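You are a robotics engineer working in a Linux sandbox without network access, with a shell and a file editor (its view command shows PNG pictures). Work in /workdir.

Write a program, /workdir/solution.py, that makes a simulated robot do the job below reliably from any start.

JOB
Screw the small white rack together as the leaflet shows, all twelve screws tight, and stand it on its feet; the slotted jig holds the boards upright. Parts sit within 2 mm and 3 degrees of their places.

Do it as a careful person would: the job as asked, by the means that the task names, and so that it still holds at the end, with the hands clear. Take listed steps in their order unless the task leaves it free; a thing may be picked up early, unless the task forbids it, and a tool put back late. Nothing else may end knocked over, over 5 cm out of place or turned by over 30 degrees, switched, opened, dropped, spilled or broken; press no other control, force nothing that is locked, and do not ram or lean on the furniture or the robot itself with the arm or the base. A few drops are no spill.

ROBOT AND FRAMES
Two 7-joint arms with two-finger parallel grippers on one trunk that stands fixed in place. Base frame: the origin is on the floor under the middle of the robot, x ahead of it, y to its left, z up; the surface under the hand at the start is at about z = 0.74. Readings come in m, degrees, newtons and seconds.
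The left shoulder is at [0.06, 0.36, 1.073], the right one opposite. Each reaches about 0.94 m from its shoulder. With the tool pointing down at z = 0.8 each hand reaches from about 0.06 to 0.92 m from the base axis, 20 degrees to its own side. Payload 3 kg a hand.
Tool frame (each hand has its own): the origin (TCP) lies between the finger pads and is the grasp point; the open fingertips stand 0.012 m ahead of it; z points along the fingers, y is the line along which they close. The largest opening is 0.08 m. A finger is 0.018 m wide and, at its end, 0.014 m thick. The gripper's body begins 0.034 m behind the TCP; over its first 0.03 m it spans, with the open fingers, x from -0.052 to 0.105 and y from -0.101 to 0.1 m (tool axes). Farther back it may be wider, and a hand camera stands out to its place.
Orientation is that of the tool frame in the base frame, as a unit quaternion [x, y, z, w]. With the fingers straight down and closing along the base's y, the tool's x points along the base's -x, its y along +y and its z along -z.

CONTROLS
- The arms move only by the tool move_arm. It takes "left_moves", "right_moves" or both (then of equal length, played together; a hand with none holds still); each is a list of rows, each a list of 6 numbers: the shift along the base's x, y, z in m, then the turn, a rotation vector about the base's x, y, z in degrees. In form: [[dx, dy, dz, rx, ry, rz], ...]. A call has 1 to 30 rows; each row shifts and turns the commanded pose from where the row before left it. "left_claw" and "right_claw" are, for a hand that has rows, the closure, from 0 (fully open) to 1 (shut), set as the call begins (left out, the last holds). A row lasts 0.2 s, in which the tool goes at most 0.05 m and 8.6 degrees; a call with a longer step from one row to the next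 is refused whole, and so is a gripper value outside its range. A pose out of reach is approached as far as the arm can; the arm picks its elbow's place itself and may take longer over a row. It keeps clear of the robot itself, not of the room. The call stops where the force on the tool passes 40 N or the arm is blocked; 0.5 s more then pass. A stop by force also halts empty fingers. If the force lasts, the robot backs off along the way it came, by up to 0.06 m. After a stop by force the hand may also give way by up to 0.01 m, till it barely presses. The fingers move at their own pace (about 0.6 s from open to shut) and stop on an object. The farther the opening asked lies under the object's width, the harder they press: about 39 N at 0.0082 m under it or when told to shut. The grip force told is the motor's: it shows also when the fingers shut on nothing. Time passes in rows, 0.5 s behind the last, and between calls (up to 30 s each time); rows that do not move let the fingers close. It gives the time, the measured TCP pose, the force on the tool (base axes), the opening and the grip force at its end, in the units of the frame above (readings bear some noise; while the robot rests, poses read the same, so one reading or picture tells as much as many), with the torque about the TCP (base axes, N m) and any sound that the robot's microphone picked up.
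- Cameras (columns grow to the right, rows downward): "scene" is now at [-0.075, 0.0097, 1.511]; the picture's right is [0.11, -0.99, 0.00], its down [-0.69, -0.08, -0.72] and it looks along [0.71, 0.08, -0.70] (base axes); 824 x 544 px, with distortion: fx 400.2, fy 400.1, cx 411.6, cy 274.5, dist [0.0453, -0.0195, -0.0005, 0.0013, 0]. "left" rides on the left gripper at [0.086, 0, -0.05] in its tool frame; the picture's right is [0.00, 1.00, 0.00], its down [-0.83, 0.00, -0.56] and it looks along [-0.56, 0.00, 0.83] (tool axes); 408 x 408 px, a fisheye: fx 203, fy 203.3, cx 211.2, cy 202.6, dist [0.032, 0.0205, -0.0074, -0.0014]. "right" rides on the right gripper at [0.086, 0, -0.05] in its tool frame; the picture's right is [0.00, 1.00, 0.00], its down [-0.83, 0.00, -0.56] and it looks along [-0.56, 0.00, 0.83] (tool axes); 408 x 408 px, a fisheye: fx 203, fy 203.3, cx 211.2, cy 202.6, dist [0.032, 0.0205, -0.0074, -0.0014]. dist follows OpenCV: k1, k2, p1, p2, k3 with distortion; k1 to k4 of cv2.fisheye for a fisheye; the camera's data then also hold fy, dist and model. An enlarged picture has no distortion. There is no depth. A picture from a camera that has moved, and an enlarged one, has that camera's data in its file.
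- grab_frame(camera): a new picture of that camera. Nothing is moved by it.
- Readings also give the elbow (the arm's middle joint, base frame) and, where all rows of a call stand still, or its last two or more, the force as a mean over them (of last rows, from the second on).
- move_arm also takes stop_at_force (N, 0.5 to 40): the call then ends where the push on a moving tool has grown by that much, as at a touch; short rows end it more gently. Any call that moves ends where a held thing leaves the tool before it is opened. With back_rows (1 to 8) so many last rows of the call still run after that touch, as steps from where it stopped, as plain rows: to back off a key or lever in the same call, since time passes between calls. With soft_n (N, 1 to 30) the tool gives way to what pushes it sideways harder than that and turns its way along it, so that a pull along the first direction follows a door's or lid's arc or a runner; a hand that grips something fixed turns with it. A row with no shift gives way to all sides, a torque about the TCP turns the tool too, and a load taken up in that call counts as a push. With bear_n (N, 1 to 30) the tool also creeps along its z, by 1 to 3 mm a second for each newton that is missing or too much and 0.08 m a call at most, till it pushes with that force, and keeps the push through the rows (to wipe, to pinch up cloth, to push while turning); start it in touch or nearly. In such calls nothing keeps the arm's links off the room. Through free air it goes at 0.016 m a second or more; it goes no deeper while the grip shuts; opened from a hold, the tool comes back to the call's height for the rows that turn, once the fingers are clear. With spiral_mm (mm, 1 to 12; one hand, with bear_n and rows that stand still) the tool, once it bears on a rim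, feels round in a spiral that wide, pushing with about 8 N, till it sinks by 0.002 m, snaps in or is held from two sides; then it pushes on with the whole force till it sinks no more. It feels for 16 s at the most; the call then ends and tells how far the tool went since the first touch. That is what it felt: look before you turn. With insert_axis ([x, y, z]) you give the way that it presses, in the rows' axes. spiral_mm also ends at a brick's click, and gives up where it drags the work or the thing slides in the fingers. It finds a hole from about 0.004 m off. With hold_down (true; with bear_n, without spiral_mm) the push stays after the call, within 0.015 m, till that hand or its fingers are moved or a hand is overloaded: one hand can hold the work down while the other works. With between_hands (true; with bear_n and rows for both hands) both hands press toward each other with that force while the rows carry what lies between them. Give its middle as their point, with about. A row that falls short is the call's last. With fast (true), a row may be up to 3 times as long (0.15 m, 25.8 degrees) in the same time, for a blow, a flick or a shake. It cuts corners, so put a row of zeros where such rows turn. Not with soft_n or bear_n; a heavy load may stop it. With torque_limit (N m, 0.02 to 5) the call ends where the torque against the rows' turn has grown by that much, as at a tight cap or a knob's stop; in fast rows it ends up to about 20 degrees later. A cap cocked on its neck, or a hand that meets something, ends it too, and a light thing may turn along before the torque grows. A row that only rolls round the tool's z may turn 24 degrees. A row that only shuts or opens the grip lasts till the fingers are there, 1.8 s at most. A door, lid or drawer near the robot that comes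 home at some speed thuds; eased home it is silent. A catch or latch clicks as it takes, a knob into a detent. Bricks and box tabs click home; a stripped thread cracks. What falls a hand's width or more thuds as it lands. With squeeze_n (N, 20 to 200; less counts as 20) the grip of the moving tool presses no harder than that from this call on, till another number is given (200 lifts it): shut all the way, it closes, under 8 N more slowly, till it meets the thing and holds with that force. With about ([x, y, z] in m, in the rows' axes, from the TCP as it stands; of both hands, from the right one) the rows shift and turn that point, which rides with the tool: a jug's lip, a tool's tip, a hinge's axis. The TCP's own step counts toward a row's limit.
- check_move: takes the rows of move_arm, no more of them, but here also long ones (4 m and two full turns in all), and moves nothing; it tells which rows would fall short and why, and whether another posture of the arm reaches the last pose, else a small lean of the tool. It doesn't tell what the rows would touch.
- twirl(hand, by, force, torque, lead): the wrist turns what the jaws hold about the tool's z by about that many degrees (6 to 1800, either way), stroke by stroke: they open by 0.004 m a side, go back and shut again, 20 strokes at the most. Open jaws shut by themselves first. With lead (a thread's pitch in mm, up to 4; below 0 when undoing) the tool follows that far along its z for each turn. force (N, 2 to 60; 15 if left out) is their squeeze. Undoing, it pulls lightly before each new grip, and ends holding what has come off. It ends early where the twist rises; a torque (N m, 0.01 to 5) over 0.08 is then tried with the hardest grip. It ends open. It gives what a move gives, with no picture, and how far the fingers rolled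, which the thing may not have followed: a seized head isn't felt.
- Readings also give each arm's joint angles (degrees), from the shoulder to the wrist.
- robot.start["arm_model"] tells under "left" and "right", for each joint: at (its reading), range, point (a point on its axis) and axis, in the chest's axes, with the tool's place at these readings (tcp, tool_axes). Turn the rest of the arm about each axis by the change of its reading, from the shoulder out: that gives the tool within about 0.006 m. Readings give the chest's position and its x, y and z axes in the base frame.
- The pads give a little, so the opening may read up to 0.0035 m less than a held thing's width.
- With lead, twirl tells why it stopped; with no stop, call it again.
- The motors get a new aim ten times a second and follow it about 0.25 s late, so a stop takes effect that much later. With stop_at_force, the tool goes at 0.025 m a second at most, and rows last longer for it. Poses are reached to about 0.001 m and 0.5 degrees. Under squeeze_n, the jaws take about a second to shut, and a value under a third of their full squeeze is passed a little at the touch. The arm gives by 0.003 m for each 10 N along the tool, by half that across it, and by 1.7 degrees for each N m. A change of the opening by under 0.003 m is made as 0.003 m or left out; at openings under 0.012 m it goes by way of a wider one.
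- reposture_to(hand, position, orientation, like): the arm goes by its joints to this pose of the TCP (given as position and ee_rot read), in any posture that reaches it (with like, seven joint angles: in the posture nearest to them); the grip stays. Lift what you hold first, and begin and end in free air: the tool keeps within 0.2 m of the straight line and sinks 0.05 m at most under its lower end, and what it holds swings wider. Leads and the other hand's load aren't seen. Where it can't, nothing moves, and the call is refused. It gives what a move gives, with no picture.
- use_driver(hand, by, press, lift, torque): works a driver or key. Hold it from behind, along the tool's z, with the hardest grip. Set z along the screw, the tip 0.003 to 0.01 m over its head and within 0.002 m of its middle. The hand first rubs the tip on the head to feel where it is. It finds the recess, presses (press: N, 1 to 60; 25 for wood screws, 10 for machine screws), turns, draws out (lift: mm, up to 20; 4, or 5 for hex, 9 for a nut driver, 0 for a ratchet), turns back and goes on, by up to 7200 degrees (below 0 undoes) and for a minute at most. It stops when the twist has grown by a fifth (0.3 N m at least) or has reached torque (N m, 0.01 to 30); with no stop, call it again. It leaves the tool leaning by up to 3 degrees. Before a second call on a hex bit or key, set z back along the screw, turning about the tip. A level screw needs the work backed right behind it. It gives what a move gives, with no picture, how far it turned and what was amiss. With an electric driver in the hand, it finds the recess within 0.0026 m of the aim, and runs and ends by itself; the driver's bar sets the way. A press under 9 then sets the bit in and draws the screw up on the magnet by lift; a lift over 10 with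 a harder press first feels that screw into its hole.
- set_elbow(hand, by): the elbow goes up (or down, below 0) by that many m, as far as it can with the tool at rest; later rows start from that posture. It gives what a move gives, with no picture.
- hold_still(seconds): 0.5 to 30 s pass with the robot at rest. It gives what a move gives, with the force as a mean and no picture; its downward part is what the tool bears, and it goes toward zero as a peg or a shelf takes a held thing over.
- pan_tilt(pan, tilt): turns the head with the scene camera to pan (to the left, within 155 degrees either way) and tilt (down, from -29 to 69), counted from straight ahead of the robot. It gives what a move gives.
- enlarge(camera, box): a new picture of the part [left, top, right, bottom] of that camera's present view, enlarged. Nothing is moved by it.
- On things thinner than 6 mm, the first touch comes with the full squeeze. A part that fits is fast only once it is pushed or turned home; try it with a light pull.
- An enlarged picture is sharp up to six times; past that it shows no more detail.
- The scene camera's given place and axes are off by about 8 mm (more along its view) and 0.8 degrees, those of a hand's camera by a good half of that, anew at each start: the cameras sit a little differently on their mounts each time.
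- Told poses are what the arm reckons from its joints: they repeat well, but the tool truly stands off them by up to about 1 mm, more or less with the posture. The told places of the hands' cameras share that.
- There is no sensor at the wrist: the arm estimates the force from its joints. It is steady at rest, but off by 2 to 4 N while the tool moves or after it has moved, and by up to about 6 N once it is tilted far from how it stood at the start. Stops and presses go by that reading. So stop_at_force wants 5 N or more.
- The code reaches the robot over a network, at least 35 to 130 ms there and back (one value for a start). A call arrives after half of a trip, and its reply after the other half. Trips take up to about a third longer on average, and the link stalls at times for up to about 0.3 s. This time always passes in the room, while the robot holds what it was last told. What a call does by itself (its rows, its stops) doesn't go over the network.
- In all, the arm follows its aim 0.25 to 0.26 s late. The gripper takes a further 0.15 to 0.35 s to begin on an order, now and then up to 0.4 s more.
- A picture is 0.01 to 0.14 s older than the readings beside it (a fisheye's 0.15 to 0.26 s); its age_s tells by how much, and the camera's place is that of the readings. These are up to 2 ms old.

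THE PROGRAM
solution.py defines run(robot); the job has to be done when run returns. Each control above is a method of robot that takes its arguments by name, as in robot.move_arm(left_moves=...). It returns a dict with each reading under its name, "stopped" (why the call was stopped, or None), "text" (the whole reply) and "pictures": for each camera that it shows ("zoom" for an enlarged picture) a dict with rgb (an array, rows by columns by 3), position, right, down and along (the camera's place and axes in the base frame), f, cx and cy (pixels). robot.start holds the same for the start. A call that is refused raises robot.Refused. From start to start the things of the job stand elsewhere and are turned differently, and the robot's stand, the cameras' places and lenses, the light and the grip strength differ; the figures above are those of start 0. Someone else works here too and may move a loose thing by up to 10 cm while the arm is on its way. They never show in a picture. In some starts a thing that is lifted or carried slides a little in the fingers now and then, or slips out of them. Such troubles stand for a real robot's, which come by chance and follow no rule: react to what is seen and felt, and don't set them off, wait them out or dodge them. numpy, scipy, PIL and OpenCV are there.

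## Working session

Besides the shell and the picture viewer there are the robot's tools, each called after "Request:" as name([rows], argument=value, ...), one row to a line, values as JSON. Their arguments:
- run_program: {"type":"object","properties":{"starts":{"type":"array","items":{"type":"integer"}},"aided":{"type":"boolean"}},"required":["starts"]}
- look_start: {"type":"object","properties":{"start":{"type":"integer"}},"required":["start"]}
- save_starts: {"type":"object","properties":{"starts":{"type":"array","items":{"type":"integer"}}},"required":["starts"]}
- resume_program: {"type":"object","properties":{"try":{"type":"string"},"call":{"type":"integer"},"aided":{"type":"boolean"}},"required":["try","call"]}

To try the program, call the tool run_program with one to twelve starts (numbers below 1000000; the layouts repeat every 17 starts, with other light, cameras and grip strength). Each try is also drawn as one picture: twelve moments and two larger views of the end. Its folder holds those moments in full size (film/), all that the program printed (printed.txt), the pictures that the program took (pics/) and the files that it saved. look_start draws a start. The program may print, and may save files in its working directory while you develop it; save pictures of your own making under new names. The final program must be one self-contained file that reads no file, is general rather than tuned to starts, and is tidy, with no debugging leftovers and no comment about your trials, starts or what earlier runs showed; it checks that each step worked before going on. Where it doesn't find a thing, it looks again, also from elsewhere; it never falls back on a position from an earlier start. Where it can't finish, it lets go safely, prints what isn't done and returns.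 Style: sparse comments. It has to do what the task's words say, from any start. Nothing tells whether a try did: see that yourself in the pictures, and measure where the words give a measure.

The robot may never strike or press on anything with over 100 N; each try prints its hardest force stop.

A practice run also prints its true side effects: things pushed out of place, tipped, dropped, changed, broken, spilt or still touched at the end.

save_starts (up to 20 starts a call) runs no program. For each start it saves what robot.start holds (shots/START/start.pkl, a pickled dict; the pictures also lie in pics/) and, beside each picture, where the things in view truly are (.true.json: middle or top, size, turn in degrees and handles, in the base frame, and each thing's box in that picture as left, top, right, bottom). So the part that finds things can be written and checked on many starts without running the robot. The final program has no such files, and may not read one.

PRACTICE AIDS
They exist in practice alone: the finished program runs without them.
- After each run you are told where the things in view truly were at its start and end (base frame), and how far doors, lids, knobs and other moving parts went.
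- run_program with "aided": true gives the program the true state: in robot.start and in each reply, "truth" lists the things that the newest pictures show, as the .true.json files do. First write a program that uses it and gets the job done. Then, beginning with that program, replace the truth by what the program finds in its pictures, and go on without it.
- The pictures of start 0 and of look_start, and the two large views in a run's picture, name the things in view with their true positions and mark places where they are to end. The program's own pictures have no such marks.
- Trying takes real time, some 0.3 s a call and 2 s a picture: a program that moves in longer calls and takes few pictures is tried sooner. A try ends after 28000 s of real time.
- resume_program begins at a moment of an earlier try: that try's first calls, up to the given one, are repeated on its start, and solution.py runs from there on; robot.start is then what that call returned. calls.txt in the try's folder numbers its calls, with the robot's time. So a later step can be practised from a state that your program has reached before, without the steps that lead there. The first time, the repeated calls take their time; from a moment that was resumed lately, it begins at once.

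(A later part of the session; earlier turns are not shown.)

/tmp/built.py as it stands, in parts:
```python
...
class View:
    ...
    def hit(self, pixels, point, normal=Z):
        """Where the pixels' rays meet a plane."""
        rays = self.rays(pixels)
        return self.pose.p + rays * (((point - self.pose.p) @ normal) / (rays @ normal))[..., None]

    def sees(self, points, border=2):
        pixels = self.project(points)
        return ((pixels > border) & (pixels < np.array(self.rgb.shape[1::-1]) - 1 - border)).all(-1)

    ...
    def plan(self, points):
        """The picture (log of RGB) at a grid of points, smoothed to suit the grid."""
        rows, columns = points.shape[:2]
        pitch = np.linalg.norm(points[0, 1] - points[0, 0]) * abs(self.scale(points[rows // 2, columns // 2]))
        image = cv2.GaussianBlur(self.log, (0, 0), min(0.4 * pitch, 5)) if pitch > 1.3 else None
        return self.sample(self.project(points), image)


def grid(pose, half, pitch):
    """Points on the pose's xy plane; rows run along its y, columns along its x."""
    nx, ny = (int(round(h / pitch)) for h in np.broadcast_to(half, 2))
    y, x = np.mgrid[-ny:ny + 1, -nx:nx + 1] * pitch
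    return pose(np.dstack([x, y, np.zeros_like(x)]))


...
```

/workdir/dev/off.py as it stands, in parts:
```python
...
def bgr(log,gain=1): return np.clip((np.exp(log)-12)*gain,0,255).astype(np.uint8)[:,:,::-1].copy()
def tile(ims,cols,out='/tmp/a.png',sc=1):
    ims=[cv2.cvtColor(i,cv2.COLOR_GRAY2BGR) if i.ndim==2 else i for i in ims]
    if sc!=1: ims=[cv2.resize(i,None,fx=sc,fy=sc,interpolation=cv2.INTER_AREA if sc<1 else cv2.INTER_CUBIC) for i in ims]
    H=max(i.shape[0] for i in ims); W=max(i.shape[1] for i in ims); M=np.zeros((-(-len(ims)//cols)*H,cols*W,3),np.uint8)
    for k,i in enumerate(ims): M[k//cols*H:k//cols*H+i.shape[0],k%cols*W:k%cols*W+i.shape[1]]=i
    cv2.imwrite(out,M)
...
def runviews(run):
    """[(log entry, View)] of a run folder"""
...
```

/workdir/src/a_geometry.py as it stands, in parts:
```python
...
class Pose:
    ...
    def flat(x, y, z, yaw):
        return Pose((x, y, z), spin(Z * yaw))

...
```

```bash
cd /workdir && cat runs/033_start18/printed.txt | head -40; ls runs/022_start17 runs/033_start18; ls runs/022_start17/pics | tail -30 | tr '\n' ' '
```

```text
  34.1 touch 1.138143670780578
  66.1 touch 0.9065981286394686
CK stock call 59 t 69.4
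[ 0.6165 -0.0005  0.7799] 0.7399184824336564 0.5314513676229677
  75.9 holes second frame 0 0.0 [0.726  0.264  0.7719] [ 0.  0. -5.]
  75.9 holes second frame 12 1.0 [0.7137 0.2595 0.7719] [ 0.    0.   -4.13]
  77.6 holes second frame 12 1.0 [0.7138 0.2591 0.7707] [-0.34  0.06 -4.21]
  80.1 holes first frame 12 1.0 [0.6444 0.0199 0.753 ] [ -0.72   0.73 -90.2 ]
  82.3 holes first frame 12 1.0 [0.6449 0.0206 0.7538] [ -0.72   0.73 -90.13]
 101.2 edges jig True 256 0.57 [0.786  0.0149 0.7799] [ 0.    0.   -1.33]
 113.2 edges jig True 215 0.48 [0.6203 0.0004 0.7799] [0.   0.   1.88]
 116.1 edges board True 86 0.63 [0.7409 0.3644 0.7954] [ 0.    0.   -3.72]
 117.8 edges board True 110 0.81 [0.7421 0.3652 0.7954] [ 0.    0.   -4.23]
 129.0 edges jig True 216 0.88 [ 0.6202 -0.0002  0.7799] [0.   0.   2.18]
 129.0 edges board True 146 0.79 [ 0.6251 -0.0987  0.8726] [ 126.24    2.27 -126.39]
 132.8 left [ 0.0003 -0.0007 -0.0017]
 141.5 edges board True 127 0.93 [0.7453 0.4152 0.7954] [ 0.    0.   -4.24]
 143.2 edges board True 103 0.76 [0.7457 0.4151 0.7954] [ 0.    0.   -4.19]
 154.8 edges jig True 117 0.59 [0.6202 0.0008 0.7799] [0.   0.   2.17]
 154.8 edges board True 122 0.66 [ 0.6225 -0.0006  0.8713] [ 125.26    2.47 -127.17]
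 158.6 left [ 0.0003 -0.001  -0.0031]
 167.2 edges board True 107 0.67 [0.7523 0.465  0.7954] [ 0.    0.   -4.12]
 168.9 edges board True 109 0.8 [0.7493 0.465  0.7954] [ 0.    0.   -4.17]
 180.5 edges jig True 71 0.65 [0.6201 0.001  0.7799] [0.   0.   2.26]
 180.5 edges board True 91 0.45 [0.6168 0.1004 0.874 ] [ 126.56    2.44 -126.02]
 185.5 left [ 0.     -0.0007 -0.0008]
CK boards call 156 t 188.7
 195.3 edges boards False 90 0.39 [0.6206 0.0022 0.9179] [ 0.    0.   91.82]
 195.3 holes boards 12 1.0 [0.6208 0.0008 0.9179] [ 0.    0.   91.68]
 195.3 edges boards True 181 0.7 [0.6209 0.0011 0.9175] [ 0.    0.   91.73]
 195.3 holes boards 14 1.0 [0.621  0.0012 0.9168] [ 0.    0.   91.79]
 195.3 holes at [ 0.2062  0.1324 -0.4262  0.1654  0.1573 -0.3469 -0.4215 -0.441   0.2383  0.0689 -0.1184 -0.0179]
 198.4 holes first frame 12 1.0 [0.7133 0.2609 0.7853] [-0.12  0.18 -4.19]
 201.9 holes first frame 12 1.0 [0.7123 0.2605 0.7858] [ 0.07 -0.01 -4.11]
 218.4 holes first frame 10 1.0 [ 0.6204 -0.0004  0.9512] [ 0.18 -0.4  91.71]
 232.5 holes first frame 12 1.0 [0.6217 0.0037 0.9308] [ 0.    0.   91.68]
 232.5 holes first frame 12 1.0 [0.6218 0.0037 0.9316] [ 0.    0.   91.67]
 232.5 holes at [-0.0204  0.0343 -0.0735  0.0077  0.0472 -0.0271  0.0558 -0.0607 -0.0839  0.1057  0.037  -0.021 ]
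 232.5 misses [-0.7253 -2.2699 -0.7631 -2.9667 -0.5112 -2.3795 -0.4289 -3.0806 -1.0073 -2.1829 -1.0291 -2.7771]
 238.5 holes first frame 12 1.0 [0.6213 0.0024 0.932 ] [ 0.31 -0.1  91.68]
runs/022_start17:
calls.txt
ck_scan.pkl
ck_stock.pkl
film
film.png
log.pkl
pics
printed.txt
solution.py

runs/033_start18:
calls.txt
ck_boards.pkl
ck_frame.pkl
ck_stock.pkl
film
film.png
log.pkl
pics
printed.txt
solution.py
074_zoom.json 074_zoom.png 075_zoom.json 075_zoom.png 076_zoom.json 076_zoom.png 077_zoom.json 077_zoom.png 078_zoom.json 078_zoom.png 080_zoom.json 080_zoom.png 081_zoom.json 081_zoom.png 082_zoom.json 082_zoom.png 083_zoom.json 083_zoom.png 084_zoom.json 084_zoom.png 086_zoom.json 086_zoom.png 087_zoom.json 087_zoom.png 088_zoom.json 088_zoom.png 089_zoom.json 089_zoom.png 090_zoom.json 090_zoom.png 
```

```bash
cd /workdir && cat > /tmp/v.py <<'EOF'
exec(open('dev/off.py').read())
ims=[]
for s in (17,20,23,24,25,28):
    V=runviews(f'runs/022_start{s}')
    print(s,[(l['tag'],l['cam']) for l,v in V][-14:][0], len(V))
    vs=[v for l,v in V][-12:]
    c=np.mean([v.hit(v.c,Z*0.75) for v in vs],0)
    pts=grid(Pose.flat(c[0],c[1],0.755,-90),(0.22,0.22),0.0008)[::-1]
    acc=np.zeros(pts.shape); n=np.zeros(pts.shape[:2])
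    for v in vs[4:8]:
        m=v.sees(pts); acc+=v.plan(pts)*m[...,None]; n+=m
    ims.append(bgr(acc/np.maximum(n,1)[...,None],1.3))
tile(ims,3)
EOF
python /tmp/v.py
```

```text
17 ('scan', 'right') 40
20 ('scan', 'right') 40
23 ('scan', 'right') 40
24 ('scan', 'right') 40
25 ('scan', 'right') 40
28 ('scan', 'right') 40
```

View /tmp/a.png

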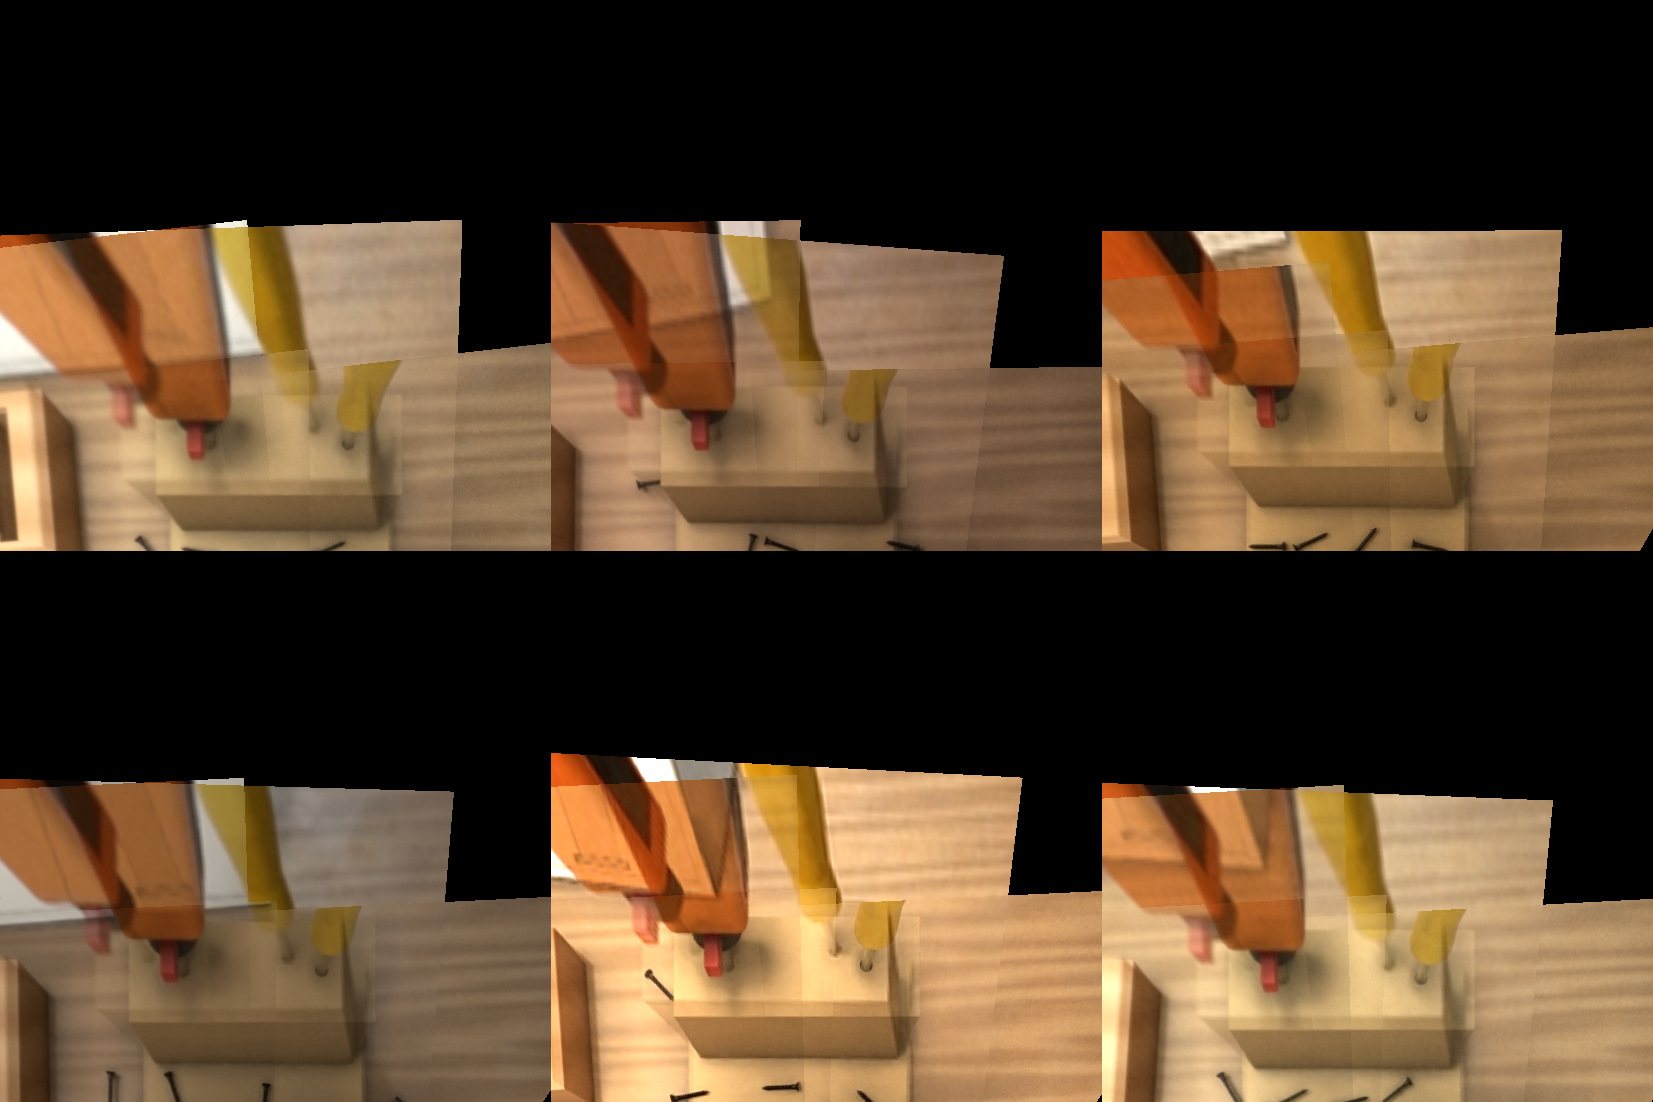

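```bash
cd /workdir && cat > /tmp/v.py <<'EOF'
exec(open('dev/off.py').read())
ims=[]
for s in (17,20,23,24,25,28):
    V=runviews(f'runs/022_start{s}')
    hp=[Pose(p,R) for n,p,R in V[-1][0]['things'] if n=='holder'][0]
    vs=[v for l,v in V if l['tag']=='scan']
    print(s,len(vs),hp.p,hp.yaw)
    pts=grid(Pose.flat(hp.p[0]-0.04,hp.p[1],0.76,-90),(0.2,0.17),0.0008)[::-1]
    acc=np.zeros(pts.shape); n=np.zeros(pts.shape[:2])
    k=len(vs)//3
    for v in vs[k:2*k]:
        m=v.sees(pts); acc+=v.plan(pts)*m[...,None]; n+=m
    ims.append(bgr(acc/np.maximum(n,1)[...,None],1.3))
tile(ims,3)
EOF
python /tmp/v.py
```

```text
17 15 [ 0.732  -0.198   0.7407] 1.0
20 15 [ 0.73   -0.354   0.7405] -1.0
23 15 [ 0.778  -0.25    0.7404] -1.0
24 15 [ 0.828  -0.296   0.7405] 1.0
25 15 [ 0.726  -0.3     0.7399] -1.0
28 15 [ 0.78   -0.298   0.7405] -1.0
```

View /tmp/a.png

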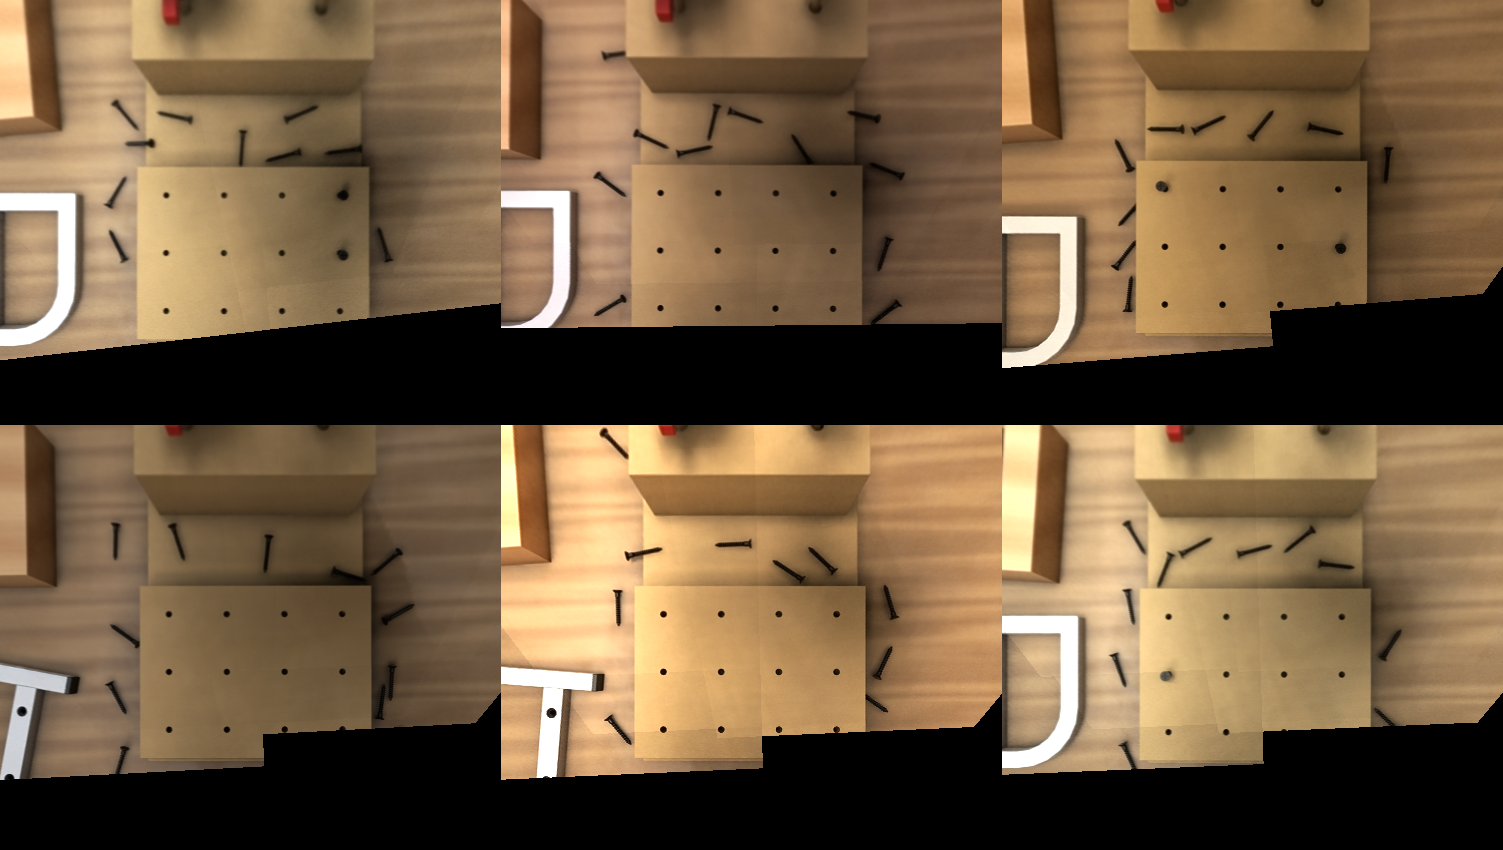

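```bash
cd /workdir && ls runs | tail -12 | tr '\n' ' '; cat > /tmp/v.py <<'EOF'
exec(open('dev/off.py').read())
for r in ('026','027','028','029','030'):
    d=glob.glob(f'runs/{r}_*')[0]
    V=runviews(d); print(d,[(l['tag'],l['cam'][0]) for l,v in V])
EOF
python /tmp/v.py; tail -60 runs/030_*/solution.py | cut -c1-200 | tail -45; cat runs/030_*/printed.txt | tail -40
```

```text
022_start28 023_start18 024_start18 025_start18 026_start18 027_start18 028_start18 029_start18 030_start18 031_start18 032_start18 033_start18 runs/026_start18 [('driver', 'r'), ('driver', 'l'), ('driver', 'r'), ('driver', 'l'), ('driver', 'r'), ('driver', 'l')]
runs/027_start18 [('drive', 'r'), ('drive', 'l'), ('drive', 'r'), ('drive', 'r'), ('drive', 'r'), ('drive', 'r'), ('drive', 'l'), ('drive', 'l'), ('drive', 'l'), ('drive', 'l'), ('drive', 'l'), ('drive', 'l'), ('drive', 'r')]
runs/028_start18 [('drive', 'r'), ('drive', 'r'), ('drive', 'r'), ('drive', 'r'), ('drive', 'r'), ('drive', 'l'), ('drive', 'l'), ('drive', 'l'), ('drive', 'l'), ('drive', 'l'), ('drive', 'l'), ('drive', 'r')]
runs/029_start18 [('drive', 'r'), ('drive', 'r'), ('drive', 'r'), ('drive', 'r'), ('drive', 'r'), ('drive', 'r'), ('drive', 'r'), ('drive', 'r'), ('drive', 'r'), ('drive', 'l'), ('drive', 'l'), ('drive', 'l'), ('drive', 'l'), ('drive', 'l'), ('drive', 'l'), ('drive', 'r')]
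runs/030_start18 [('x', 'r'), ('x', 'r'), ('x', 'r'), ('x', 'r'), ('x', 'r'), ('x', 'r'), ('x', 'r'), ('drive', 'l'), ('drive', 'r'), ('drive', 'l'), ('x', 'r'), ('x', 'r'), ('x', 'r'), ('x', 'r'), ('drive', 'l'), ('drive', 'r'), ('drive', 'l'), ('x', 'r'), ('x', 'r'), ('x', 'r'), ('drive', 'l'), ('drive', 'r'), ('drive', 'l'), ('drive', 'l'), ('drive', 'r')]
    return job
def fresh(robot,cls):
    rec=Recorder(robot); rec.job=cls(rec); return rec.job
def tru(job,word):
    for t in job.robot.truth:
        if word in t['name'] and 'size' in t: print('   T',t['name'],t['centre'],t['yaw'],t['tilt'])
def guarded(job,f):
    try: f()
    except Exception: traceback.print_exc(limit=-4,file=sys.stdout)
    savelog(job)
def trn(job,word,near,r=0.03):
    for t in job.robot.truth:
        if word in t['name'] and 'size' in t and np.linalg.norm(np.array(t['centre'])-near)<r: print('   T',t['name'],t['centre'],'tilt',t['tilt'])
CK=zlib.decompress(base64.b64decode('eJy9fHdcFOf2PuxiwxKjRo11rcECUixgG6xrL6hI1BUpC7sILDO7qNgiKihiBSwIYkFRbFhQEdE1503vN/Wm93bTk5vcltz7Pe+Zd3dnWcv943d/JB/cnTlzznOeU97zzoxu0M0M8o9r5ufnN1GxpqebFdlv7oBc2X+
def run(robot):
    j=restore(robot,CK); j.__class__=Driller; L,R=j.left,j.right
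    def go():
        j.robot.tag='x'
        f=j.frames[0]; h=f.pose([-PITCH,-0.028,0])
        P=h+Boxes([(-.01,.01),(-.01,.01),(-.005,.04)]).corners()
        at=lambda p:R.carrying(Pose(p,spin(Z*10)))
        head=h+np.array([-.0012,.002,.016])
        R.settle(at(head+Z*0.002),0.0005,2,about=R.grip.p,lever=0.02)
        R.move(R.aim-Z*0.004,R.aim-Z*0.0065+(h-head)*[1,1,0]-X*0.001,step=0.001,rest=1)
        R.move(R.aim+Z*0.003,step=0.001)
        for dx in (-2.6,-2.0,-1.4,-0.8,-0.2):
            j.robot.tag='x'
            e=R.settle(at(h+np.array([dx/1000,-0.0003,.0135])),0.0004,3,about=R.grip.p,lever=0.02)
            A=R.aim
            R.move(R.aim-Z*0.002,step=0.001,rest=1)
            j.robot.tag='drive'; L.look(P)
            R.move(rest=12,bear_n=12,insert_axis=[0,0,-1],feel=True)
            v=R.look(P); L.look(P); p=v.tool(R.grip.p)-h
            j.note(dx,round(e*1e3,2),p*1e3,R.force); trn(j,'black',h)
            if p[2]<0.0098: break
            R.back_off(Z*(0.0135-p[2]+0.003),step=0.002,rest=1); R.move(A)
        else: return
        R.move(R.aim-Z*0.012,step=0.0008,bear_n=20,insert_axis=[0,0,-1],feel=True)
        for k in range(4):
            j.note((R.told(R.grip.p)-h)*1e3,R.force,R.reading('wrist_torque'),j.state['text'].split('head pan')[1][22:300]); trn(j,'black',h)
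            r=R.move(rest=8,bear_n=25,insert_axis=[0,0,-1],feel=True)
        L.look(P); tru(j,'ladder'); tru(j,'board')
        R.back_off(Z*0.03); R.look(P); trn(j,'black',h)
        checkpoint(j,'driven')
    guarded(j,go)
 348.4 -2.6 0.49 [-1.4434  0.3049 11.6229] [2.2 0.2 8.7]
   T black screw [0.651, -0.085, 0.933] tilt 6
 359.0 -2.0 0.54 [ 0.4287 -0.514  11.6781] [ 2.6 -0.1  8. ]
   T black screw [0.652, -0.084, 0.933] tilt 6
 368.4 -1.4 0.33 [0.7973 0.1716 8.5596] [2.5 0.2 8.2]
   T black screw [0.654, -0.084, 0.929] tilt 0
 372.4 [ 1.5698 -0.1032  0.3809] [ 1.9 -1.  16.9] [-0.04, 0.15, 0.33] 
   T black screw [0.654, -0.084, 0.922] tilt 0
 374.6 [ 1.2256  0.0905 -3.8163] [ 1.8  1.  18.4] [-0.29, 0.12, 0.39] 
   T black screw [0.654, -0.084, 0.917] tilt 0
 376.7 [ 1.4735  0.0263 -4.2208] [ 0.3 -1.1 20.2] [-0.32, 0.12, 0.44] 
   T black screw [0.654, -0.084, 0.917] tilt 0
 378.9 [ 1.3485  0.2617 -4.2147] [ 1.4 -1.3 22.2] [-0.22, 0.24, 0.56] 
   T black screw [0.654, -0.084, 0.917] tilt 0
   T small ladder frame [0.624, 0.036, 0.925] 91.0 0
   T small ladder frame [0.735, 0.258, 0.765] -4.0 0
   T small shelf board [0.623, 0.116, 0.833] 145.0 90
   T small shelf board [0.625, 0.015, 0.833] 115.0 90
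   T small shelf board [0.626, -0.084, 0.833] -155.0 90
   T black screw [0.654, -0.084, 0.917] tilt 0
CK driven call 349 t 382.0
```

```bash
cd /workdir && cat > /tmp/v.py <<'EOF'
exec(open('dev/off.py').read())
ims=[]
for r,sel in (('026',[4]),('027',[0,12]),('030',[8,15,21,24])):
    d=glob.glob(f'runs/{r}_*')[0]
    V=runviews(d)
    ims+=[bgr(V[k][1].log,1.1) for k in sel]
d='runs/030_start18'; V=runviews(d); ims+=[bgr(V[k][1].log,1.1) for k in (7,)]
tile(ims,4)
EOF
python /tmp/v.py
```

```text
(no output)
```

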